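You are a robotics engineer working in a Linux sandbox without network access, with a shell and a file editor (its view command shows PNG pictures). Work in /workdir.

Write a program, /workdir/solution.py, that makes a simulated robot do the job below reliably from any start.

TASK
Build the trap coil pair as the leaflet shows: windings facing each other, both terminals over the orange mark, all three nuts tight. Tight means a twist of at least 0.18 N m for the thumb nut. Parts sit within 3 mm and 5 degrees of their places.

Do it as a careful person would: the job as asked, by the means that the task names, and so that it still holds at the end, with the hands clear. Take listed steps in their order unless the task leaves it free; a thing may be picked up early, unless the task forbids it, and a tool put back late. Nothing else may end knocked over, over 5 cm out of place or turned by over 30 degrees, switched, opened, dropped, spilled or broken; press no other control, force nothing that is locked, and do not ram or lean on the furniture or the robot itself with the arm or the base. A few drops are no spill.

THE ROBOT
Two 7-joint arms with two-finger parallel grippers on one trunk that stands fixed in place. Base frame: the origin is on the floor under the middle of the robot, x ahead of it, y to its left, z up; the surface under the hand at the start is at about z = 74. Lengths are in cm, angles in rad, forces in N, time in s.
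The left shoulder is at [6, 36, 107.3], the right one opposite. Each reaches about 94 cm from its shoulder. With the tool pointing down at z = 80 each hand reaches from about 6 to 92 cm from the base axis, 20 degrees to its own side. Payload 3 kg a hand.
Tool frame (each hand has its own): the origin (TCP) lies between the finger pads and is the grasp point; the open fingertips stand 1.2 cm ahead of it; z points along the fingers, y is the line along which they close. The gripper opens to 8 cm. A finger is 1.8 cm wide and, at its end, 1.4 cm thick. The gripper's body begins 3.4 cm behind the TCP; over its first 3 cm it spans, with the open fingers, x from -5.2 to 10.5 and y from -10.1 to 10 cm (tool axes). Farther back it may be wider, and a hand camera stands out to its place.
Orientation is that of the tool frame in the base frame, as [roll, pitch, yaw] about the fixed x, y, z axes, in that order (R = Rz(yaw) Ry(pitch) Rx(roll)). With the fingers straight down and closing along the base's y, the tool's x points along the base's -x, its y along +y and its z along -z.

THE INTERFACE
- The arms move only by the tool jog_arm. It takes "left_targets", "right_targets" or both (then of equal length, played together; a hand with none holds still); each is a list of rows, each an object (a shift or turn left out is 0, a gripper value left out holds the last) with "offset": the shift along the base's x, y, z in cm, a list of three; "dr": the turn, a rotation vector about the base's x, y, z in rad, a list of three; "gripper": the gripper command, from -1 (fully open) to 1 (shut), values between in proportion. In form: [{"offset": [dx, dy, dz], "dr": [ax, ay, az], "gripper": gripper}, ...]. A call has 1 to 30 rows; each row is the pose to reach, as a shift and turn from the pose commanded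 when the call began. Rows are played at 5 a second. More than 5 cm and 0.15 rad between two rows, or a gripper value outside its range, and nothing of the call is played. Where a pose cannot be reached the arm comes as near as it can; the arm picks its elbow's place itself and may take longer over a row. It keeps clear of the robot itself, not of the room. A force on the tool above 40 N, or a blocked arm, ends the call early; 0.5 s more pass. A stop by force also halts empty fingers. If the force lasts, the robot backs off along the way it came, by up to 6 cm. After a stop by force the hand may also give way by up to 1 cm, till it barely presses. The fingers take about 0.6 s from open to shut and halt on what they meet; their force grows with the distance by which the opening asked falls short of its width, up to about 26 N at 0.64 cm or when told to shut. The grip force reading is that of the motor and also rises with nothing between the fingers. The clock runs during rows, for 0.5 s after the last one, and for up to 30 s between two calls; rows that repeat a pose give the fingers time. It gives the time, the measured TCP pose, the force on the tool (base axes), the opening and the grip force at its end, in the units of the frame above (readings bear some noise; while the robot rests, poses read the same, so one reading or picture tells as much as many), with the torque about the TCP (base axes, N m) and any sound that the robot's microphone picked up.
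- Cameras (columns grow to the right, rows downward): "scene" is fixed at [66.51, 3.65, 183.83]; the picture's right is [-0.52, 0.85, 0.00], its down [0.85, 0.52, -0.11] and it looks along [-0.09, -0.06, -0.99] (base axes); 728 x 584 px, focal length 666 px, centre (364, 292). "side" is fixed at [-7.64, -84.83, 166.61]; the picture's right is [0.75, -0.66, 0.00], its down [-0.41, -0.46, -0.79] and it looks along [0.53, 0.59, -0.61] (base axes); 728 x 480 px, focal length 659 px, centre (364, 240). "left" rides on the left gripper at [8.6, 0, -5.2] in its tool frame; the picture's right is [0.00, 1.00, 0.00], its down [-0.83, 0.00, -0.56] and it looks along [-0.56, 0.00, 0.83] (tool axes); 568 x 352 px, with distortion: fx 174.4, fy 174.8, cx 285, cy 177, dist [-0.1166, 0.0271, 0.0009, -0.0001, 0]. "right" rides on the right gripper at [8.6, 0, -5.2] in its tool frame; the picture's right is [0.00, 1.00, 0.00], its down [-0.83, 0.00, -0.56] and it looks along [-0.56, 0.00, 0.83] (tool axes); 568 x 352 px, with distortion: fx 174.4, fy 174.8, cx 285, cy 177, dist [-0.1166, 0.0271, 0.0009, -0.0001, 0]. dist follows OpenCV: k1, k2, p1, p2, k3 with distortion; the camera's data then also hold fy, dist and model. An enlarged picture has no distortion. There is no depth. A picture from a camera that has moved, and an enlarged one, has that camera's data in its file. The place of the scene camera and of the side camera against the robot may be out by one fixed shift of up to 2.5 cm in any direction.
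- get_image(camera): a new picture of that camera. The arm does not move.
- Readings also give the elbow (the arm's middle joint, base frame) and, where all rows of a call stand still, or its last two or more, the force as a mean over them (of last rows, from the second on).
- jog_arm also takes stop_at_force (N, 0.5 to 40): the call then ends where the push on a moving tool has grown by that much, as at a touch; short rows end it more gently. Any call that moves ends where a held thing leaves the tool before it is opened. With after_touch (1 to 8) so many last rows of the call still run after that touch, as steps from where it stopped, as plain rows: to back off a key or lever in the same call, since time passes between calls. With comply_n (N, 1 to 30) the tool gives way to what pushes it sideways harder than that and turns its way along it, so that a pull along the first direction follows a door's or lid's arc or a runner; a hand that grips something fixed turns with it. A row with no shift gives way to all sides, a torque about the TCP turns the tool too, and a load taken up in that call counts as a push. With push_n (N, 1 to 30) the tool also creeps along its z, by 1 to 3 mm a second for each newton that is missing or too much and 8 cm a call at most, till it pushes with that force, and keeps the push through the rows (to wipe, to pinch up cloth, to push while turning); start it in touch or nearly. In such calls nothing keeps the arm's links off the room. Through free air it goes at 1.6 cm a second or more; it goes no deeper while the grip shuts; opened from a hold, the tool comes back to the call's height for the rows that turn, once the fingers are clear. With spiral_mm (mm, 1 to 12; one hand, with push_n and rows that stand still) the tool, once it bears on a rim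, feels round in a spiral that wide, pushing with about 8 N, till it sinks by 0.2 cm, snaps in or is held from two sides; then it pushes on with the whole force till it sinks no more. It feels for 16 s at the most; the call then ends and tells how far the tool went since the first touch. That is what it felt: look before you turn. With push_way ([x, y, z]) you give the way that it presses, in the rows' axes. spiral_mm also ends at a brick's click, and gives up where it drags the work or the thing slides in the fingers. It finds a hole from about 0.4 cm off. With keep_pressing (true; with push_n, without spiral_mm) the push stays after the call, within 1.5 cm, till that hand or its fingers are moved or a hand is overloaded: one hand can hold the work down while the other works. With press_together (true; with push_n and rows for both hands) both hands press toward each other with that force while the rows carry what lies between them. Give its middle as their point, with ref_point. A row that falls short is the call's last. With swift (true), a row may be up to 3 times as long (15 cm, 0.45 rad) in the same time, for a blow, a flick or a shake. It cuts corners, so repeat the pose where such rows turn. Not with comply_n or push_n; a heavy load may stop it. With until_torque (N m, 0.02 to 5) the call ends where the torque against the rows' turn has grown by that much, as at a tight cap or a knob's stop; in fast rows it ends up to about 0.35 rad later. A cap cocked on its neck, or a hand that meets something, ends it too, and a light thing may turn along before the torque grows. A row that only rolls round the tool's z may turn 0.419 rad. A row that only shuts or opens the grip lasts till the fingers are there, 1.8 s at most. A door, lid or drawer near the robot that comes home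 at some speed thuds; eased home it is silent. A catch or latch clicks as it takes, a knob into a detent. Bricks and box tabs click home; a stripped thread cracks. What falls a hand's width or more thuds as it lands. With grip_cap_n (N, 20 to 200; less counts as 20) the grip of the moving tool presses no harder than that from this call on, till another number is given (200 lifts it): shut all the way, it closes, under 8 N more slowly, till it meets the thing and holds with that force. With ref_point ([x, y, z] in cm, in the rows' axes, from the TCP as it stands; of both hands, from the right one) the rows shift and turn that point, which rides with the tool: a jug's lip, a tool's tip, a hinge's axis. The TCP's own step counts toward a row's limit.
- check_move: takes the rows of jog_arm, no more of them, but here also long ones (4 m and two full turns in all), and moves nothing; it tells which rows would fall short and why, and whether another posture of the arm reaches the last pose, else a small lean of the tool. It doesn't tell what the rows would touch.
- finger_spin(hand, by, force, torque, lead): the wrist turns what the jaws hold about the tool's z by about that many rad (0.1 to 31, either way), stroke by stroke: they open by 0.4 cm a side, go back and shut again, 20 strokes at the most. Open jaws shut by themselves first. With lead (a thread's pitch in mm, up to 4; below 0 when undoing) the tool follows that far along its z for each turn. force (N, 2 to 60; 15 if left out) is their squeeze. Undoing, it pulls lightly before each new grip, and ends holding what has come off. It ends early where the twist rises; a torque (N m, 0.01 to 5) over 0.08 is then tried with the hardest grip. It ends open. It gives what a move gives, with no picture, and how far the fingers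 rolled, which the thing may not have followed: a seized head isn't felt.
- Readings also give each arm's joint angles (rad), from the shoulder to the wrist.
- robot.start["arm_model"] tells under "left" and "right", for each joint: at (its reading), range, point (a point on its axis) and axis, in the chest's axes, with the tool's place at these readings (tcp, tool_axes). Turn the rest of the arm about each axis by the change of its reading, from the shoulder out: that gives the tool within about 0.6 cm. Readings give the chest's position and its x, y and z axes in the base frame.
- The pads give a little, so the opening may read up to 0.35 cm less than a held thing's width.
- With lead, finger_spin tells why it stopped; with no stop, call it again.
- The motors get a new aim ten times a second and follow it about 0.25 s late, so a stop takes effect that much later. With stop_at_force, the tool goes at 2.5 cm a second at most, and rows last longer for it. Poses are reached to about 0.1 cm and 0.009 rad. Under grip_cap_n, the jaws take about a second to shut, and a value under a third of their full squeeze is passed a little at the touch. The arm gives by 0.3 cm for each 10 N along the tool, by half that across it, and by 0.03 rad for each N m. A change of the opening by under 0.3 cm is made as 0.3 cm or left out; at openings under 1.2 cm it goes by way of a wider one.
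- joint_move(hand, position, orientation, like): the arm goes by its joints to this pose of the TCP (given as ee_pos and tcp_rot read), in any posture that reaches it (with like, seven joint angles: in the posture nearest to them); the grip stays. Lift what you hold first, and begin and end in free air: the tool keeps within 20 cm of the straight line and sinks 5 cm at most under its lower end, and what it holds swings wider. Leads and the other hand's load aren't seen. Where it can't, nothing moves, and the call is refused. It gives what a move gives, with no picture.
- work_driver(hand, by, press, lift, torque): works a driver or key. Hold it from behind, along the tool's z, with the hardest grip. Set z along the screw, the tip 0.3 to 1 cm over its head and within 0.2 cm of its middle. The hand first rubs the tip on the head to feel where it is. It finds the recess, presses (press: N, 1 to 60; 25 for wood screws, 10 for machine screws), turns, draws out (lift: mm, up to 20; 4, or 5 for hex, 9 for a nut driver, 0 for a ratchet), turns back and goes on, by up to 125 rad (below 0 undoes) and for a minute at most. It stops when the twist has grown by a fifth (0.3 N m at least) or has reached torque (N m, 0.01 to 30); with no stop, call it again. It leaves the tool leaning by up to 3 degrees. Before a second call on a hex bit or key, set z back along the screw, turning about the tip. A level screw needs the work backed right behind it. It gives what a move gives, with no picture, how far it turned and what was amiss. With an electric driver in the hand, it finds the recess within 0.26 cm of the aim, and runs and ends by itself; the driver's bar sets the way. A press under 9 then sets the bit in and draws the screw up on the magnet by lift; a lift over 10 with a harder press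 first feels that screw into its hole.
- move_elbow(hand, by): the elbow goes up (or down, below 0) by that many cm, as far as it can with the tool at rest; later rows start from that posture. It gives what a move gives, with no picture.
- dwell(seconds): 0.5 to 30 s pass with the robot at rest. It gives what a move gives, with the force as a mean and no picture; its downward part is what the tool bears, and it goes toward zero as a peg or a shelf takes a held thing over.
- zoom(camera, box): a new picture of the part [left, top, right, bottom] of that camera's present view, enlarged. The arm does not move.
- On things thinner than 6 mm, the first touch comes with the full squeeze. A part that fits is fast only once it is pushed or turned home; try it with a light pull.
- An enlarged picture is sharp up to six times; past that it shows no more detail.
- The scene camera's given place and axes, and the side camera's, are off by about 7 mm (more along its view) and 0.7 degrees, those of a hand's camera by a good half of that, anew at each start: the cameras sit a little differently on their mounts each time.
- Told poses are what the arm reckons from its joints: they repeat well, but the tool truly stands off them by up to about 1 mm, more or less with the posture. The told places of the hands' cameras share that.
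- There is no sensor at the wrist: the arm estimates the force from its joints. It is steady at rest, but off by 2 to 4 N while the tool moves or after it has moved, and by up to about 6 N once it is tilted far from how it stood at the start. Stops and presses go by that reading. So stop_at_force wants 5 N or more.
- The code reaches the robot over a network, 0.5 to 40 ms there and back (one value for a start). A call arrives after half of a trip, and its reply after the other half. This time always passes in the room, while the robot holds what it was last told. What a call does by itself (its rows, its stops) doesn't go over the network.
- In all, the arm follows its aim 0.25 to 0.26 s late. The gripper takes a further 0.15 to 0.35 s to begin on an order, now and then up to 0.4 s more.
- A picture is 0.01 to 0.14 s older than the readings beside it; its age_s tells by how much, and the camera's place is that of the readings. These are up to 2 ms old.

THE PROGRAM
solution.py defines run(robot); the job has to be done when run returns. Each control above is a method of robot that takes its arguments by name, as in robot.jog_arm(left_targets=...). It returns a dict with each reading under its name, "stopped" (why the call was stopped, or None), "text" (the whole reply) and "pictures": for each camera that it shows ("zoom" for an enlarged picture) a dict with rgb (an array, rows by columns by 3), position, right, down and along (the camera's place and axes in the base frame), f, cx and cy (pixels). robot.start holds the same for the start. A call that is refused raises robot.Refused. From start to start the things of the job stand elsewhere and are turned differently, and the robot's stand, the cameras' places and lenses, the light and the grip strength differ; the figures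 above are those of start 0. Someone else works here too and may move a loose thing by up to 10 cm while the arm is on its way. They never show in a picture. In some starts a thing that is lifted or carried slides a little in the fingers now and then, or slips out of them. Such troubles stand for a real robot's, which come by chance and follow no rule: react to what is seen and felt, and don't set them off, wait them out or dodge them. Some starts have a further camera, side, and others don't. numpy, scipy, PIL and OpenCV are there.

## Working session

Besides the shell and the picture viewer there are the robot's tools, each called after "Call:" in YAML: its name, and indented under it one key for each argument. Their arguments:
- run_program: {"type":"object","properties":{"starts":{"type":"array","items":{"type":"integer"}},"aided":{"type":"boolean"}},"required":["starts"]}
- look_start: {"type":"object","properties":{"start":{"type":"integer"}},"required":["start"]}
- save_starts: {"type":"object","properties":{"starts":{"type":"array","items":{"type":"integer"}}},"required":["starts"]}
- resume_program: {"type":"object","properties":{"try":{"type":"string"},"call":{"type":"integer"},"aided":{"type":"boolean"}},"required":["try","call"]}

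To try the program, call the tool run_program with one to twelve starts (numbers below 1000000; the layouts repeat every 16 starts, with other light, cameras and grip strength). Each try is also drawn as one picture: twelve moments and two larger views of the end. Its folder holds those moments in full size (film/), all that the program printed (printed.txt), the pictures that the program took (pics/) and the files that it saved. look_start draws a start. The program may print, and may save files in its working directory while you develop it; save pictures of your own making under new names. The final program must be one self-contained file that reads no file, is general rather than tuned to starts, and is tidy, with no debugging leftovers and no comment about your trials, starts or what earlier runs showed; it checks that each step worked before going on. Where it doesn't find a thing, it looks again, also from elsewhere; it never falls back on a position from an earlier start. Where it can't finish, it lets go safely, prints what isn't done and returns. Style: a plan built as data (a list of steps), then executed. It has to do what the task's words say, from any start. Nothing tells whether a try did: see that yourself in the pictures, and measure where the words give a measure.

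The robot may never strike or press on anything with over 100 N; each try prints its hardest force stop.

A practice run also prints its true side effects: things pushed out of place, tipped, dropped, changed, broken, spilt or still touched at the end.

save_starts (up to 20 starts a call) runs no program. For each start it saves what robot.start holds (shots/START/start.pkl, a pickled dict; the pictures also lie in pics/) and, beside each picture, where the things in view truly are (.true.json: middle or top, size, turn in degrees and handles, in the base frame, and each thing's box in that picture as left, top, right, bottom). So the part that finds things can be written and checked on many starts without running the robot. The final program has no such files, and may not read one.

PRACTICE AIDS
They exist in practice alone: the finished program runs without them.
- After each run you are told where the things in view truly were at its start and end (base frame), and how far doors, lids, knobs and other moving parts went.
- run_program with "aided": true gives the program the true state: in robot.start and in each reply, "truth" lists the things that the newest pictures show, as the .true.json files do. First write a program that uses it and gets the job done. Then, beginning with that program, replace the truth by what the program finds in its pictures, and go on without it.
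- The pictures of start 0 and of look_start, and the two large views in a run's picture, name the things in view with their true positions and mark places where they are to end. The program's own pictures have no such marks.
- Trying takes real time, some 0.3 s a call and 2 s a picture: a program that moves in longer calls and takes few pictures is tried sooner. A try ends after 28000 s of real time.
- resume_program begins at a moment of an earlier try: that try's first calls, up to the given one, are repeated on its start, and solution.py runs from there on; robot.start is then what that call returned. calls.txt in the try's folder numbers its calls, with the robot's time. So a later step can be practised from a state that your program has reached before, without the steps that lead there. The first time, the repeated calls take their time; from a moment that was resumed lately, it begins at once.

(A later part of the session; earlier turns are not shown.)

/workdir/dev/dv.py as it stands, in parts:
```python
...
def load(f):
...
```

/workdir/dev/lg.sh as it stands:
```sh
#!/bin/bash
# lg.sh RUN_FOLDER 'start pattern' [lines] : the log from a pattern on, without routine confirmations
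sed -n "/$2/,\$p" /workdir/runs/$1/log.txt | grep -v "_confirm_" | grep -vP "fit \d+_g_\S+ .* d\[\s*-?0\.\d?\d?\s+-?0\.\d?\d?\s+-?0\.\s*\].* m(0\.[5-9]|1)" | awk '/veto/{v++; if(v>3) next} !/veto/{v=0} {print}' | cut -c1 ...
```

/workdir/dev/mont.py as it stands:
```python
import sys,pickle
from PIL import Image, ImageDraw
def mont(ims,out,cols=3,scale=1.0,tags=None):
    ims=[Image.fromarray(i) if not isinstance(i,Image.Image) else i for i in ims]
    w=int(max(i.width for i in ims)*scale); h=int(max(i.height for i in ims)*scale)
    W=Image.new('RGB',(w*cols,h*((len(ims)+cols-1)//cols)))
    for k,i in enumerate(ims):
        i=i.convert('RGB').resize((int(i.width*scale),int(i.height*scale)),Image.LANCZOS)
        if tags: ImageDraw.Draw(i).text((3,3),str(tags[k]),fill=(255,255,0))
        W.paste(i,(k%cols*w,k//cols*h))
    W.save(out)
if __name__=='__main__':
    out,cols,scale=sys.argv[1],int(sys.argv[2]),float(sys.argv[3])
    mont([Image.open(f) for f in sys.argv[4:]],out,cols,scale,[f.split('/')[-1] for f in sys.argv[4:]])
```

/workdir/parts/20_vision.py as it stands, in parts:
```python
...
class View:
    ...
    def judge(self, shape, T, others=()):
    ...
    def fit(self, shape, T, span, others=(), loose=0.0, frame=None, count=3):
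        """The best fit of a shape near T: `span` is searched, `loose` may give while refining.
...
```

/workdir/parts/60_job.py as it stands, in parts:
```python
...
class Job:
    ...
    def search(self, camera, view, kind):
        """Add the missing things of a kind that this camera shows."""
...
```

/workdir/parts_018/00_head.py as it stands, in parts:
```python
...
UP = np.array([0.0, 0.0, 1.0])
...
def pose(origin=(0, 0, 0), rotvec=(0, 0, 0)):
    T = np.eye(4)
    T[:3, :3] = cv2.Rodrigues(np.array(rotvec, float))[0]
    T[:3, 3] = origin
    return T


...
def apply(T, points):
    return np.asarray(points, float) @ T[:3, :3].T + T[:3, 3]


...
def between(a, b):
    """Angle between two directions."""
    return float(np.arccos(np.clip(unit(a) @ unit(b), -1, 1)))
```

```bash
cd /workdir; dev/lg.sh 020_start1 '^\[90\] SLIP now' 75 235
```

```text
[90] SLIP now [65.0, 17.1, 74.9]y-102.0t0 [61.7, -28.7, 74.9]y80.0t180
[90] TROUBLE Trouble('the lower coil slipped out of the left hand') read < _rd2 < jog < glide < _gl2
[90] == making safe
[91]    l 2  [65.41, 20.82, 78.34] [-3.141, -0.178, 2.932] F [0.9, 1.5, -1.1] Tz 0.03 op 1.11 0.1    
[94] == put on the lower coil
[98]  fit 055_g_lower_coil [64.54 17.25 73.94] [   0.     0.  -101.8] d[ 0.04 -0.35 -0.06] r[  -0.    -0.  -101.8] e0.84 c0.86 s1.00 m0.77 0.6s
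[98] best_move 3.4s cost 5.0 checks 71
[98] pick left lower coil [64.53 17.23 74.  ] [   0.     0.  -101.8] tool [65.32 20.74 75.95  0.04  0.17  2.94]
[104]    l 2  [40.03, 52.03, 103.94] [-3.141, 0.005, 3.14] F [2.0, 1.0, 1.1] Tz -0.01 op 4.0 0.2    
[113]    l 12 {'stop_at_force': 12} [65.38, 20.76, 78.77] [-3.14, -0.173, 2.934] F [0.7, 2.4, 2.1] Tz 0.14 op 4.0 0.0    
[118]    l 13 {'stop_at_force': 12} [65.33, 20.75, 75.94] [-3.14, -0.173, 2.934] F [0.0, 0.8, 2.6] Tz 0.08 op 4.0 0.1    
[122]    l 2  [65.27, 20.75, 75.97] [3.141, -0.173, 2.946] F [-0.9, 2.8, 0.7] Tz 0.17 op 2.55 25.3    
[124] insert 
[132]  fit 060_g_lower_coil [74.35 -2.83 86.71] [ -2.5   1.  -79.8] d[-0.09 -0.01 -0.76] r[ 0.5  2.6 -0.6] e0.55 c0.80 s0.83 m0.49 0.2s
[132]   grip change lower coil True [-0.08 -0.02  0.78] [-1.1  2.5  0.4] held [74.85 -2.76 87.59] true trap coil [74.8, -2.8, 87.6] y-86.0 t2
[138]    l 6 {'stop_at_force': 10} [70.85, -4.85, 87.57] [-3.122, -0.127, -2.924] F [1.4, 2.8, -2.0] Tz 0.09 op 2.44 25.1    
[142]    l 16 {'stop_at_force': 7} [70.82, -4.75, 86.98] [-3.126, -0.127, -2.932] F [0.3, 1.1, -2.3] Tz 0.05 op 2.44 25.0 stopped in row 5 (left hand): the force on the tool changed by as much as w   
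[142]  fit 061_g_lower_coil [71.6  -8.37 84.27] [  0.5   0.2 -80.2] d[ 0.   -0.   -0.03] r[ 0.2 -0.3 -1.3] e0.54 c0.83 s0.83 m0.48 0.2s
[142]   grip change lower coil True [ 0.   -0.02  0.03] [-0.3 -0.3  1.2] held [72.06 -8.29 85.17] true trap coil [72.0, -8.3, 85.2] y-85.0 t0
[144]    l 15 {'stop_at_force': 10} [70.9, -4.84, 86.99] [-3.124, -0.127, -2.932] F [2.0, 1.9, -1.9] Tz 0.06 op 2.44 24.9 stopped in row 4 (left hand): the force on the tool changed by as much as w   
[144]  fit 062_g_lower_coil [71.67 -8.45 84.3 ] [  0.3   0.2 -81.2] d[-0.01  0.01  0.01] r[ 0.   0.2 -1. ] e0.54 c0.84 s0.84 m0.49 0.2s
[144]   grip change lower coil True [ 0.01  0.   -0.01] [-0.2  0.2  1. ] held [72.13 -8.38 85.2 ] true trap coil [72.1, -8.4, 85.2] y-85.0 t0
[160]    l 3 {'push_n': 7, 'spiral_mm': 4, 'push_way': [0, 0, -1]} [70.7, -4.96, 86.11] [-3.135, -0.143, -2.934] F [0.7, -0.2, -1.1] Tz 0.11 op 2.41 25.0 stopped in row 3 (left hand): it sank and bears again, or is held from two  ['the
[162]    l 14 {'stop_at_force': 14, 'comply_n': 4} [70.95, -4.97, 85.02] [-3.121, -0.145, -2.929] F [1.3, 2.4, -4.9] Tz 0.12 op 2.44 25.5 stopped in row 7 (left hand): the force on the tool changed by as much as w   
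[162]  fit 063_g_lower_coil [71.73 -9.08 83.2 ] [ -3.2 -12.2 -80.4] d[ 0.04 -0.49  0.86] r[-12.3   0.4   0.3] e0.20 c0.48 s0.80 m0.14 0.2s
[162]   grip change lower coil False [0. 0. 0.] [-0.  0. -0.] held [72.16 -8.52 83.23] true trap coil [71.6, -8.6, 83.6] y-90.0 t31
[163]    l 22 {'stop_at_force': 12, 'comply_n': 4} [71.02, -5.0, 84.76] [-3.115, -0.148, -2.929] F [0.9, 1.4, -3.2] Tz -0.06 op 2.44 24.9 stopped in row 5 (left hand): the force on the tool changed by as much as w   
[163]  fit 064_g_lower_coil [71.55 -9.03 83.37] [ -8.   -9.5 -80.3] d[-0.21 -0.38  1.27] r[-10.1   5.5   0. ] e0.19 c0.43 s0.80 m0.13 0.3s
[163]   grip change lower coil False [0. 0. 0.] [-0.  0. -0.] held [72.23 -8.56 82.99] true trap coil [71.7, -8.6, 83.4] y-90.0 t34
[165]    l 22 {'stop_at_force': 12, 'comply_n': 4} [71.25, -4.93, 84.61] [-3.119, -0.148, -2.927] F [1.1, -1.5, -2.6] Tz -0.09 op 2.44 24.7 stopped in row 5 (left hand): the force on the tool changed by as much as w   
[165]  fit 065_g_lower_coil [71.77 -9.05 83.29] [ -9.  -11.1 -80. ] d[-0.22 -0.49  1.35] r[-12.1   6.2   0.1] e0.20 c0.38 s0.80 m0.12 0.2s
[165]   grip change lower coil False [0. 0. 0.] [-0.  0. -0.] held [72.47 -8.48 82.83] true trap coil [71.9, -8.5, 83.2] y-90.0 t35
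[167]    l 21 {'stop_at_force': 14, 'comply_n': 4} [71.37, -4.84, 84.44] [-3.116, -0.157, -2.928] F [3.0, 0.9, -2.9] Tz 0.03 op 2.44 25.3 stopped in row 5 (left hand): the force on the tool changed by as much as w   
[167]  fit 066_g_lower_coil [71.87 -8.99 83.18] [-10.1 -10.3 -79.6] d[-0.22 -0.5   1.39] r[-11.2   6.8   0.5] e0.19 c0.39 s0.79 m0.12 0.3s
[167]   grip change lower coil False [0. 0. 0.] [-0.  0. -0.] held [72.57 -8.4  82.67] true trap coil [72.0, -8.4, 83.1] y-90.0 t36
[169]    l 21 {'stop_at_force': 16, 'comply_n': 4} [71.53, -4.84, 84.16] [-3.118, -0.162, -2.929] F [0.8, 0.7, -4.0] Tz -0.1 op 2.48 24.8 stopped in row 6 (left hand): the force on the tool changed by as much as w   
[169]  fit 067_g_lower_coil [72.46 -8.08 80.15] [  3.    6.5 -80. ] d[ 0.23  0.4  -1.35] r[ 7.5 -3.5  0.7] e0.12 c0.21 s0.85 m0.06 0.2s
[169]   grip change lower coil False [0. 0. 0.] [-0.  0. -0.] held [72.72 -8.4  82.38] true trap coil [72.0, -8.4, 82.8] y-89.0 t41
[171]    l 20 {'stop_at_force': 12, 'comply_n': 4} [71.72, -4.72, 83.71] [-3.115, -0.168, -2.929] F [0.3, 1.6, -5.7] Tz -0.01 op 2.52 25.2 stopped in row 6 (left hand): the force on the tool changed by as much as w   
[171]  fit 068_g_lower_coil [72.22 -8.62 82.29] [ -7.1  -5.1 -80.6] d[-0.19 -0.24  1.24] r[-5.4  4.3  0.1] e0.10 c0.18 s0.80 m0.05 0.2s
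[171]   grip change lower coil False [0. 0. 0.] [-0.  0. -0.] held [72.9  -8.29 81.94] true trap coil [72.0, -8.4, 82.3] y-90.0 t50
[172]    l 19 {'stop_at_force': 12, 'comply_n': 4} [71.87, -4.63, 82.56] [-3.113, -0.164, -2.932] F [-1.7, 2.6, -3.4] Tz -0.11 op 2.41 25.2 stopped in row 6 (left hand): the force on the tool changed by as much as w   
[172]  fit 069_g_lower_coil [72.33 -8.68 81.23] [ -8.8  -8.7 -80.3] d[-0.23 -0.39  1.32] r[-9.1  5.5  0.2] e0.13 c0.19 s0.80 m0.06 0.2s
[172]   grip change lower coil False [0. 0. 0.] [-0.  0. -0.] held [73.05 -8.2  80.79] true trap coil [71.8, -8.5, 81.1] y-91.0 t52
[174]    l 16 {'stop_at_force': 12, 'comply_n': 4} [72.13, -4.58, 82.27] [-3.093, -0.159, -2.937] F [0.9, 3.7, -0.5] Tz -0.09 op 2.33 25.2 stopped in row 5 (left hand): the force on the tool changed by as much as w   
[174]  fit 070_g_lower_coil [73.   -7.96 78.53] [  2.3   4.1 -80.7] d[ 0.17  0.33 -1.17] r[ 6.3 -2.8  0.4] e0.10 c0.21 s0.84 m0.05 0.2s
[174]   grip change lower coil False [0. 0. 0.] [-0.  0. -0.] held [73.31 -8.19 80.58] true trap coil [72.1, -8.5, 80.7] y-93.0 t46
[177]    l 16 {'stop_at_force': 12, 'comply_n': 4} [72.1, -4.63, 79.33] [-3.076, -0.152, -2.946] F [-1.1, 0.7, 2.4] Tz 0.07 op 0.0 19.7 stopped in row 11 (left hand): the held thing left the tool; the commanded    
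[177] SLIP lower coil tool [72.1  -4.63 79.33 -0.09  0.14  3.34] since grip 54.8 from [65.27 20.75 75.97] ['glide', '_gl2', 'feel_down', 'work_down', 'insert']
[179] SLIP now [72.3, -8.8, 76.4]y-103.0t0 [61.7, -28.7, 74.9]y80.0t180
[179] TROUBLE Trouble('the lower coil slipped out of the left hand') read < _rd2 < jog < glide < _gl2
[179] == making safe
[180]    l 2  [72.09, -4.63, 79.33] [-3.076, -0.152, -2.946] F [-0.3, 1.4, 2.5] Tz 0.06 op 1.11 0.2    
[183] == put on the lower coil
[188]  search_fallen 084_fallen_lower_coil [72.3, -8.8, 76.4]y-103.0t0 [61.7, -28.7, 74.9]y80.0t180
[188]  fit 085_g-askew_lower_coil [71.75 -8.71 75.44] [  -0.1    0.1 -102.7] mid [72.21 -8.82 76.34] tilt 0 true trap coil [72.3, -8.8, 76.4] y-103.0 t0 e0.90 c0.71 s1.00 m0.75 1.9s
[188]  fit 086_g-askew_lower_coil [68.04 -6.52 79.25] [-15.1  31.8  43.1] mid [67.86 -5.76 79.88] tilt 35 true coil base [72.0, -8.3, 79.2] y-78.0 t0 e0.22 c0.18 s1.00 m0.11 1.8s
[188]  fit 087_g-askew_lower_coil [76.01 -1.82 74.67] [  -5.6   10.3 -176. ] mid [75.89 -2.38 75.5 ] tilt 12 true trap coil [72.3, -8.8, 76.4] y-103.0 t0 e0.14 c0.11 s1.00 m0.07 1.9s
[188]  fit 088_g-askew_lower_coil [67.16 -5.53 67.75] [ -2.5   7.  -40.9] mid [67.57 -5.21 68.62] tilt 7 true trap coil [72.3, -8.8, 76.4] y-103.0 t0 e0.17 c0.16 s1.00 m0.09 1.8s
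[188] best_move 5.9s cost 7.8 checks 162
[188] pick right lower coil [71.75 -8.71 75.44] [  -0.1    0.1 -102.7] tool [ 68.7  -10.62  77.46  -0.25  -0.16   5.29]
[205]    r 2  [39.98, -51.99, 104.0] [3.14, 0.004, 3.138] F [1.8, 1.3, 2.6] Tz 0.04 op 4.0 0.0    
[210]  fit 090_g-askew_lower_coil [71.69 -8.67 75.44] [  -0.1   -0.6 -102.1] mid [72.15 -8.76 76.33] tilt 1 true trap coil [72.3, -8.8, 76.4] y-103.0 t0 e0.79 c0.63 s0.96 m0.62 1.6s
[217]    r 11 {'stop_at_force': 12} [68.72, -10.64, 80.28] [3.136, -0.304, -0.981] F [3.4, 0.8, 3.0] Tz -0.06 op 4.0 0.0    
[217]  fit 092_g-askew_lower_coil [71.71 -8.67 75.47] [  -0.1   -0.6 -102.5] mid [72.17 -8.76 76.37] tilt 1 true trap coil [72.3, -8.8, 76.4] y-103.0 t0 e0.76 c0.63 s0.84 m0.59 1.4s
[224]    r 13 {'stop_at_force': 12} [68.62, -10.52, 77.54] [3.128, -0.3, -0.977] F [1.7, -0.8, 0.5] Tz -0.02 op 4.0 0.0    
[226]    r 2  [68.68, -10.53, 77.51] [3.134, -0.302, -0.986] F [3.3, -0.3, 0.6] Tz -0.15 op 2.44 25.1    
[226]  fit 094_g-askew_lower_coil [71.68 -8.68 75.48] [  -0.2   -0.5 -102.5] mid [72.14 -8.77 76.38] tilt 1 true trap coil [72.2, -8.8, 76.4] y-103.0 t0 e0.72 c0.69 s0.80 m0.59 1.3s
[229] insert 
[229] TROUBLE Trouble('the lower coil cannot be put in its place as it is held') aim < insert < g < _ins2 < mount
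[229] == making safe
[233] put_down 
[242]    r 16 {'stop_at_force': 10} [58.57, 13.11, 76.96] [-3.138, -0.295, 0.016] F [3.7, -0.2, -3.1] Tz 0.1 op 2.41 25.8    
[244]    r 10 {'stop_at_force': 6} [58.61, 13.17, 76.48] [-3.136, -0.293, 0.012] F [3.8, -1.1, -3.6] Tz 0.0 op 2.41 25.3 stopped in row 7 (right hand): the force on the tool changed by as much as    
[244] release 
```

```bash
cd /workdir; grep -h "grip change" runs/0{17,18,19,20}*/log.txt | python -c "
import sys,re,numpy as np
for l in sys.stdin:
    m=re.search(r'grip change (.*?) (True|False) \[(.*?)\] \[(.*?)\] held \[(.*?)\] true (.*?) \[(.*?)\] y(\S+) t(\S+)',l)
    if not m: continue
    d,r,h=(np.array(m[i].split(),float) for i in (3,4,5)); t=np.array(m[7].split(','),float)
    if abs(d).max()>.2 or abs(r).max()>2 or abs(h-t).max()>.22: print(m[1],m[2],d,r,'err',(h-t).round(2),m[6][:6],'t',m[9])
" | grep -v False | head -70; grep -h "grip change" runs/0{17,18,19,20}*/log.txt | wc -l
```

```text
lower coil True [0.04 0.02 0.21] [-1.1  4.  -0.6] err [-0.13  0.02  0.06] trap c t 4
spacer True [ 0.18 -0.03  0.71] [0.5 3.7 0. ] err [0.   0.13 0.46] coil s t 1
spacer True [-0.08 -0.03  0.44] [ 0.3 -2.1 -0. ] err [-0.02  0.    0.1 ] coil s t 2
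upper coil True [-0.02  0.    0.1 ] [ 1.1 -0.   0.1] err [-0.17  0.23  0.01] trap c t 179
nut True [ 0.02 -0.03  0.  ] [ 0.2  0.  -0.1] err [-0.12  0.41  0.07] thumb  t 0
nut True [-0.01 -0.    0.01] [-0.1  0.  -0. ] err [-0.06  0.37 -0.03] thumb  t 0
nut True [-0.03 -0.01  0.02] [ 0.1 -1.  -0. ] err [ 0.01  0.27 -0.06] thumb  t 1
nut True [ 0.04  0.   -0.02] [ 0.5  4.  -0. ] err [-0.03  0.25  0.04] thumb  t 4
nut True [-0.01  0.02  0.01] [-0.   2.2 -0. ] err [-0.09  0.13 -0.06] thumb  t 1
upper coil True [-0.04  0.03  0.37] [-4.9 -3.8  0.8] err [ 0.01  0.02 -0.07] trap c t 174
upper coil True [-0.03  0.02  0.08] [-1.  -2.1  0.2] err [ 0.01  0.07 -0.04] trap c t 177
nut True [-0.04 -0.    0.03] [ 0.4 -1.  -0. ] err [ 0.03  0.22 -0.08] thumb  t 1
upper coil True [-0.   -0.    0.23] [0.4 0.1 0. ] err [ 0.03  0.01 -0.01] trap c t 180
nut True [-0.02  0.    0.02] [-0.1  0.8 -0. ] err [ 0.   -0.24 -0.05] thumb  t 0
cell True [-0.01 -0.    0.04] [-0.  -0.2 -0. ] err [ 0.17  0.26 -0.04] scienc t 1
cell True [ 0.01  0.   -0.01] [ 0.  -0.3 -0. ] err [ 0.17  0.27 -0.05] scienc t 0
spacer True [ 0.   -0.01 -0.  ] [-0.   0.2  0. ] err [-0.24  0.    0.01] coil s t 0
nut True [-0.01 -0.   -0.  ] [ 0.2  0.5 -0. ] err [0.26 0.1  0.04] thumb  t 0
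nut True [-0.03  0.01  0.01] [ 0. -1. -0.] err [ 0.17  0.26 -0.09] thumb  t 1
nut True [-0.02  0.01 -0.  ] [-0.2 -0.8 -0. ] err [ 0.16  0.27 -0.12] thumb  t 1
nut True [-0.03 -0.01  0.02] [-0.2  0.1  0.1] err [ 0.29  0.06 -0.08] thumb  t 1
upper coil True [-0.02 -0.05  0.32] [3.8 0.3 0.3] err [-0.01  0.05  0.02] trap c t 176
nut True [ 0.07  0.01 -0.03] [-0.6  7.4 -0.1] err [-0.11 -0.06  0.04] thumb  t 7
upper coil True [-0.03 -0.03  0.29] [ 3.5 -0.2  0.1] err [-0.05 -0.03 -0.03] trap c t 176
spacer True [ 0.02 -0.02  0.27] [ 0.4  0.  -0. ] err [ 0.04  0.07 -0.01] coil s t 0
upper coil True [-0.03 -0.1   0.63] [ 7.5 -0.8  0.4] err [-0.09  0.03  0.02] trap c t 173
upper coil True [-0.    0.05  0.82] [-4.6 -0.   0.1] err [-0.14 -0.04 -0.03] trap c t 175
upper coil True [-0.    0.03  0.37] [-2.9 -0.1  0.1] err [-0.14 -0.04 -0.03] trap c t 177
lower coil True [-0.08 -0.02  0.78] [-1.1  2.5  0.4] err [ 0.05  0.04 -0.01] trap c t 2
cell True [ 0.02 -0.01  0.38] [ 0.1 -0.4 -0. ] err [-0.09 -0.03  0.01] scienc t 0
spacer True [ 0.12 -0.03  0.62] [ 0.  -1.7 -0. ] err [-0.1   0.24  0.12] coil s t 0
spacer True [ 0.09 -0.01 -0.04] [ 0.   1.7 -0. ] err [-0.08  0.22  0.16] coil s t 3
spacer True [-0.  0. -0.] [0. 0. 0.] err [-0.11  0.22  0.13] coil s t 3
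lower coil True [0.04 0.02 0.05] [-0.6  2.5  0.3] err [0.01 0.03 0.06] trap c t 3
lower coil True [0.04 0.02 0.09] [ 1.   2.4 -0.5] err [ 0.07 -0.07 -0.07] trap c t 2
lower coil True [ 0.08 -0.01  0.12] [-1.2  2.4  0.8] err [0.   0.06 0.04] trap c t 2
345
```

```bash
cd /workdir/dev; cat > t20.py <<'E'
from dv import *
def truth(d,T):
    sh=d['shape']; m=apply(T,sh.middle); c=[t for t in d['truth'] or [] if 'centre' in t]
    if not c: return None
    t=min(c,key=lambda t:np.linalg.norm(t['centre']-m))
    return t if np.linalg.norm(t['centre']-m)<2 else None
def err(d,T,t):
    m=apply(T,d['shape'].middle); y=np.degrees(np.arctan2(T[1,0],T[0,0])); 
    dy=(y-t['yaw']+90)%180-90 if 'coil' in d['name'] else 0
    return np.array([*(m-t['centre']),dy,np.degrees(between(T[:3,2],UP))-min(t['tilt'],180-t['tilt'])])
def new(v,d):
    sh,T,tool=d['shape'],d['T'],d['tool']; coil='coil' in d['name']
    frame=pose(tool[:3,3],(0,0,np.arctan2(-tool[0,1],tool[1,1])))
    a=v.fit(sh,T,(0,0,1.0,.2*coil,.15,0),frame=frame,loose=(.05,.05,0,.02,0,.02*coil))
    a=max(a,v.judge(sh,T),key=lambda f:f.edges)
    if coil: b=v.fit(sh,a.pose,(0.3,0.3,0.3,0.04,0.04,0.2),loose=(.3,.3,.3,.05,.05,.2))
    else: b=v.fit(sh,a.pose,(0.6,0,0.6,0,.12,0),frame=frame,loose=(0,.05,0,.02,0,0))
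    return a,b
if __name__=='__main__':
  rows={}
  for f in sorted(glob.glob('/workdir/runs/0%s*/dbg_*.pkl'%sys.argv[1])):
    if not ('fit_in_hand' in f or '_g_' in f or 'check_grip' in f): continue
    d=pickle.load(open(f,'rb'))
    if 'frame' not in d['kw'] or d['span'][2]<.9: continue
    v,d=load(f); t=truth(d,d['T'])
    if t is None or 20<t['tilt']<160: continue
    a,b=new(v,d); ea,eb=err(d,a.pose,t),err(d,b.pose,t); rows.setdefault(d['name'],[]).append([*ea,*eb,a.edges,b.edges])
    if b.edges>a.edges+.06: print(f[14:],ea.round(2),eb.round(2),round(a.edges,2),round(b.edges,2))
  for k,r in rows.items():
    r=np.array(r); print(k,len(r),'rms',np.sqrt((r[:,:5]**2).mean(0)).round(2),np.sqrt((r[:,5:10]**2).mean(0)).round(2),'max',abs(r[:,:5]).max(0).round(2),abs(r[:,5:10]).max(0).round(2),r[:,10:].mean(0).round(2))
E
(python t20.py '1[89]' > /tmp/a.txt 2>&1 & python t20.py 20 > /tmp/b.txt 2>&1; wait); cat /tmp/a.txt /tmp/b.txt
```

```text
lower_coil 11 rms [0.06 0.06 0.05 0.37 0.41] [0.06 0.06 0.05 0.35 0.41] max [0.12 0.1  0.11 0.83 0.6 ] [0.12 0.1  0.11 0.7  0.62] [0.77 0.77]
cell 11 rms [0.07 0.07 0.07 0.   0.76] [0.11 0.09 0.12 0.   1.21] max [0.12 0.12 0.13 0.   1.66] [0.26 0.22 0.3  0.   2.04] [0.8 0.8]
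spacer 33 rms [0.04 0.07 0.05 0.   0.48] [0.04 0.09 0.08 0.   0.7 ] max [0.07 0.18 0.1  0.   0.95] [0.09 0.35 0.32 0.   2.14] [0.92 0.91]
upper_coil 83 rms [0.06 0.07 0.04 0.32 0.34] [0.06 0.07 0.04 0.32 0.36] max [0.18 0.14 0.1  0.77 0.67] [0.17 0.15 0.09 0.8  0.69] [0.74 0.74]
nut 33 rms [0.06 0.11 0.05 0.   0.58] [0.09 0.19 0.11 0.   0.85] max [0.16 0.2  0.13 0.   1.34] [0.18 0.29 0.25 0.   1.72] [0.84 0.83]
020_start1/dbg_060_g_lower_coil.pkl [ 0.05  0.04 -0.01  6.23  0.67] [0.02 0.02 0.02 0.52 0.94] 0.55 0.77
020_start1/dbg_061_g_lower_coil.pkl [ 0.06  0.01 -0.03  4.82  0.52] [ 0.01 -0.    0.02  0.23  0.49] 0.54 0.73
020_start1/dbg_062_g_lower_coil.pkl [ 0.03  0.02 -0.    3.8   0.31] [-0.    0.01  0.04  0.28  0.5 ] 0.54 0.73
020_start1/dbg_194_g_spacer.pkl [-0.1   0.24  0.12  0.    1.66] [-0.08  0.16  0.08  0.    0.83] 0.85 0.92
020_start1/dbg_195_g_spacer.pkl [-0.08  0.22  0.16  0.   -1.42] [-0.05  0.1   0.09  0.    0.2 ] 0.9 0.98
lower_coil 17 rms [0.04 0.06 0.04 2.15 0.38] [0.04 0.06 0.04 0.37 0.42] max [0.09 0.11 0.1  6.23 0.67] [0.09 0.11 0.11 0.63 0.94] [0.72 0.76]
cell 17 rms [0.14 0.05 0.05 0.   2.14] [0.23 0.14 0.15 0.   4.5 ] max [0.38 0.11 0.1  0.   5.69] [0.67 0.52 0.42 0.   8.7 ] [0.72 0.71]
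spacer 35 rms [0.06 0.1  0.08 0.   0.8 ] [0.05 0.07 0.06 0.   0.55] max [0.12 0.24 0.19 0.   1.68] [0.13 0.16 0.12 0.   1.19] [0.91 0.92]
upper_coil 4 rms [0.06 0.03 0.05 0.47 0.29] [0.06 0.03 0.05 0.47 0.26] max [0.09 0.04 0.07 0.79 0.39] [0.09 0.04 0.06 0.79 0.36] [0.71 0.71]
nut 5 rms [0.09 0.12 0.04 0.   0.87] [0.16 0.22 0.09 0.   0.82] max [0.16 0.19 0.05 0.   1.53] [0.22 0.29 0.13 0.   1.2 ] [0.83 0.84]
```

```bash
cd /workdir; grep "grip change cell" runs/020*/log.txt | cut -c10-200
```

```text
start1/log.txt:[357]   grip change cell True [ 0.02 -0.01  0.38] [ 0.1 -0.4 -0. ] held [71.51 -8.73 89.11] true science cell [71.6, -8.7, 89.1] y-78.0 t0
start1/log.txt:[370]   grip change cell False [0. 0. 0.] [-0.  0.  0.] held [71.59 -8.56 78.27] true science cell [71.7, -8.5, 78.3] y-77.0 t0
start1/log.txt:[371]   grip change cell False [0. 0. 0.] [-0.  0.  0.] held [71.43 -8.65 78.2 ] true science cell [71.5, -8.6, 78.2] y-77.0 t0
start11/log.txt:[172]   grip change cell True [-0.01  0.01  0.02] [ 0.2 -0.5 -0. ] held [53.03  5.14 89.44] true science cell [53.0, 5.2, 89.4] y-84.0 t0
start2/log.txt:[170]   grip change cell True [-0.09  0.    0.03] [-0.3 -1.6  0.1] held [54.43 -4.89 89.43] true science cell [54.5, -4.9, 89.5] y-4.0 t0
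start2/log.txt:[183]   grip change cell True [-0.02  0.01 -0.01] [-0.2 -0.2  0. ] held [54.55 -4.81 78.21] true science cell [54.7, -4.8, 78.2] y-3.0 t2
start2/log.txt:[184]   grip change cell False [0. 0. 0.] [-0. -0. -0.] held [54.58 -4.81 78.21] true science cell [54.7, -4.8, 78.3] y-3.0 t2
start3/log.txt:[147]   grip change cell True [-0.05  0.04 -0.01] [-0.7 -1.1  0. ] held [53.99 -7.34 89.5 ] true science cell [54.0, -7.4, 89.5] y-97.0 t1
start4/log.txt:[154]   grip change cell True [-0.04 -0.04  0.02] [ 0.2 -0.8 -0. ] held [ 52.62 -10.69  89.39] true science cell [52.6, -10.8, 89.4] y-176.0 t1
start6/log.txt:[159]   grip change cell True [-0.01  0.01 -0.01] [ 0.  -0.4  0. ] held [56.59 -9.3  89.49] true science cell [56.7, -9.3, 89.5] y81.0 t0
start7/log.txt:[180]   grip change cell True [-0.04 -0.03  0.03] [ 0.2 -0.6 -0. ] held [64.59 -3.47 89.45] true science cell [64.7, -3.5, 89.5] y166.0 t0
start7/log.txt:[193]   grip change cell False [0. 0. 0.] [-0. -0. -0.] held [64.8  -3.57 78.26] true science cell [64.9, -3.6, 78.3] y166.0 t1
start7/log.txt:[194]   grip change cell False [0. 0. 0.] [-0. -0. -0.] held [64.8  -3.49 78.28] true science cell [64.9, -3.5, 78.3] y166.0 t1
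start8/log.txt:[151]   grip change cell True [-0.02 -0.   -0.02] [ 0.7  0.3 -0.1] held [66.78  0.56 89.46] true science cell [66.8, 0.6, 89.5] y87.0 t1
start9/log.txt:[180]   grip change cell True [-0.08 -0.03  0.05] [ 0.  -1.8 -0. ] held [59.66  2.47 89.46] true science cell [59.7, 2.5, 89.5] y-156.0 t0
start9/log.txt:[193]   grip change cell False [0. 0. 0.] [-0.  0.  0.] held [59.94  2.43 78.2 ] true science cell [60.0, 2.4, 78.3] y-155.0 t2
start9/log.txt:[195]   grip change cell False [0. 0. 0.] [-0.  0.  0.] held [59.95  2.41 78.21] true science cell [60.0, 2.4, 78.3] y-156.0 t2
```

```bash
cd /workdir; for s in 3 6 11; do echo "-- $s"; dev/lg.sh 020_start$s 'DROP' 400 200 | grep -v "m0\.[0-3]\|^\S*    [lr] \|veto" | awk '/neither/{print; exit} {print}' | tail -n 9; done; dev/lg.sh 020_start9 'DROP nut' 400 200 | grep  "askew\|fallen" | head -16; ls runs/020_start{3,6,11,9}/*fallen*.jpg | head
```

```text
-- 3
[284] release 
[289]  fit 110_g_spacer [48.34 -9.75 76.06] [-0.1 -0.1 -6.8] d[ 0.04  0.01 -0.24] r[-0.1 -0.   0. ] e0.97 c0.94 s0.79 m0.94 0.1s
[289]   height spacer 0.06 
[289] == put on spacer 3
[294] best_move 1.4s cost inf checks 114
[294] rearrange 
[294] best_move 5.7s cost inf checks 172
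[294] best_move 0.5s cost inf checks 323
[294] TROUBLE Trouble('neither hand can take the spacer') rearrange < g < next_move < mount < act
-- 6
[353] DROP upper coil thing [72.21 -8.93] now 
[353] TROUBLE Trouble('dropped on purpose') _ins2 < mount < act
[353] == making safe
[353] == put on the upper coil
[357]  fit 127_g_upper_coil [71.44 -8.8  73.48] [  0.    0.  -96.9] d[ 0.34 -0.6  -0.52] r[ -0.   -0.  -96.9] e0.90 c0.88 s0.99 m0.84 0.5s
[357] best_move 0.9s cost inf checks 150
[357] rearrange 
[357] best_move 2.9s cost inf checks 393
[357] TROUBLE Trouble('neither hand can take the upper coil') rearrange < g < next_move < mount < act
-- 11
[313] release 
[318]  fit 120_g_spacer [47.99  1.53 76.1 ] [-0.4  0.1  5.3] d[ 0.02 -0.   -0.2 ] r[-0.4  0.  -0. ] e0.98 c0.94 s0.79 m0.95 0.1s
[318]   height spacer 0.1 
[318] == put on spacer 3
[322] best_move 0.1s cost inf checks 71
[322] rearrange 
[322] best_move 3.3s cost inf checks 108
[322] best_move 0.7s cost inf checks 324
[322] TROUBLE Trouble('neither hand can take the spacer') rearrange < g < next_move < mount < act
[886]  fit 315_g-askew_nut [59.36 28.1  94.7 ] [ 118.5   62.  -146.1] mid [59.26 28.77 94.53] tilt 103 true spacer stand [63.7, 22.2, 75.1] y-71.0 t0 e0.55 c0.08 s1.00 m0.25 0.6s
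[886]  fit 316_g-askew_nut [59.14 29.13 93.64] [ 0.3  3.1 -0. ] mid [59.19 29.13 94.34] tilt 3 true spacer stand [63.7, 22.2, 75.1] y-71.0 t0 e0.58 c0.07 s1.00 m0.26 0.6s
[886]  fit 317_g-askew_nut [59.09 28.87 94.82] [-158.4    0.6  176.6] mid [59.08 28.61 94.17] tilt 158 true spacer stand [63.7, 22.2, 75.1] y-71.0 t0 e0.45 c0.10 s1.00 m0.21 0.9s
[893]  search_fallen 339_fallen_nut [54.8, 6.0, 84.0]y110.0t0 [61.4, 4.8, 83.4]y-93.0t0 [65.5, 4.9, 84.0]y-150.0t0
[893]  fit 340_g-askew_nut [82.42 32.06 75.79] [-69.7  -9.4  -1.6] mid [82.41 32.72 76.03] tilt 70 true green plug [58.1, 40.2, 74.6] y-90.0 t90 e0.46 c0.80 s1.00 m0.40 0.3s
[893]  fit 341_g-askew_nut [72.5  33.54 73.98] [-26.9 -10.1   1.4] mid [72.39 33.86 74.59] tilt 29 true green plug [58.1, 40.2, 74.6] y-90.0 t90 e0.19 c0.42 s1.00 m0.12 0.3s
[893]  fit 342_g-askew_nut [68.65 34.24 73.8 ] [15.2 10.3  7.2] mid [68.8  34.07 74.46] tilt 18 true green plug [58.1, 40.2, 74.6] y-90.0 t90 e0.16 c0.44 s1.00 m0.11 0.3s
[893]  fit 343_g-askew_nut [60.01 34.17 74.08] [15.9 10.   9.6] mid [60.17 34.01 74.74] tilt 19 true green plug [58.1, 40.2, 74.6] y-90.0 t90 e0.14 c0.43 s1.00 m0.09 0.3s
[893]  fit 344_g-askew_nut [66.18 32.76 74.08] [17.1 22.3  9.3] mid [66.47 32.6  74.7 ] tilt 28 true green plug [58.1, 40.2, 74.6] y-90.0 t90 e0.15 c0.47 s1.00 m0.11 0.4s
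[893]  fit 345_g-askew_nut [79.81 33.59 73.96] [-23.2   6.7  -0.7] mid [79.9  33.86 74.6 ] tilt 24 true green plug [58.1, 40.2, 74.6] y-90.0 t90 e0.28 c0.39 s1.00 m0.17 0.3s
[893]  fit 346_g-askew_nut [51.54 29.18 94.81] [-134.7   69.1  137.2] mid [51.54 28.51 94.63] tilt 105 true green plug [58.1, 40.2, 74.6] y-90.0 t90 e0.72 c0.74 s1.00 m0.61 0.7s
[893]  fit 347_g-askew_nut [59.45 27.31 94.46] [-0.9 75.5 89.1] mid [59.45 27.99 94.62] tilt 76 true green plug [58.1, 40.2, 74.6] y-90.0 t90 e0.73 c0.78 s1.00 m0.63 0.6s
[893]  fit 348_g-askew_nut [56.23 29.07 95.22] [-163.4   75.1  107.1] mid [56.23 28.39 95.04] tilt 104 true green plug [58.1, 40.2, 74.6] y-90.0 t90 e0.72 c0.75 s1.00 m0.62 0.6s
[893]  fit 349_g-askew_nut [47.16 27.23 94.76] [ 14.   75.2 104.5] mid [47.16 27.91 94.92] tilt 76 true thumb nut [54.8, 6.0, 84.0] y110.0 t0 e0.73 c0.76 s1.00 m0.63 0.7s
[893]  fit 350_g-askew_nut [67.15 27.34 94.31] [-50.9  66.7  36.8] mid [67.15 28.02 94.47] tilt 76 true green plug [58.1, 40.2, 74.6] y-90.0 t90 e0.72 c0.79 s1.00 m0.63 0.8s
[893]  fit 351_g-askew_nut [74.86 27.57 93.41] [-63.6  55.4  22.6] mid [74.86 28.25 93.58] tilt 75 true thumb nut [65.5, 4.9, 84.0] y-150.0 t0 e0.78 c0.78 s1.00 m0.68 0.6s
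runs/020_start9/dbg_243_fallen_nut.jpg
runs/020_start9/dbg_339_fallen_nut.jpg
runs/020_start9/dbg_385_fallen_nut.jpg
runs/020_start9/dbg_431_fallen_nut.jpg
runs/020_start9/dbg_477_fallen_nut.jpgls: cannot access 'runs/020_start3/*fallen*.jpg': No such file or directory
ls: cannot access 'runs/020_start6/*fallen*.jpg': No such file or directory
ls: cannot access 'runs/020_start11/*fallen*.jpg': No such file or directory
```

```bash
cd /workdir; python dev/mont.py tmp/a.jpg 2 0.9 runs/020_start9/dbg_339*.jpg runs/020_start9/dbg_351*.jpg >/dev/null; python - <<'E'
import cv2,glob,numpy as np
ims=[]
for s in (3,6,11,2):
    f=sorted(glob.glob(f'/workdir/runs/020_start{s}/film/*.png'))[-1]; ims.append(cv2.resize(cv2.imread(f),(600,481)))
a=cv2.imread(glob.glob('/workdir/runs/020_start9/dbg_339*.jpg')[0]); a=cv2.resize(a,(1200,481))
cv2.imwrite('/workdir/tmp/a.jpg',np.vstack([np.hstack(ims[:2]),np.hstack(ims[2:]),a]))
E
```

```text
(no output)
```

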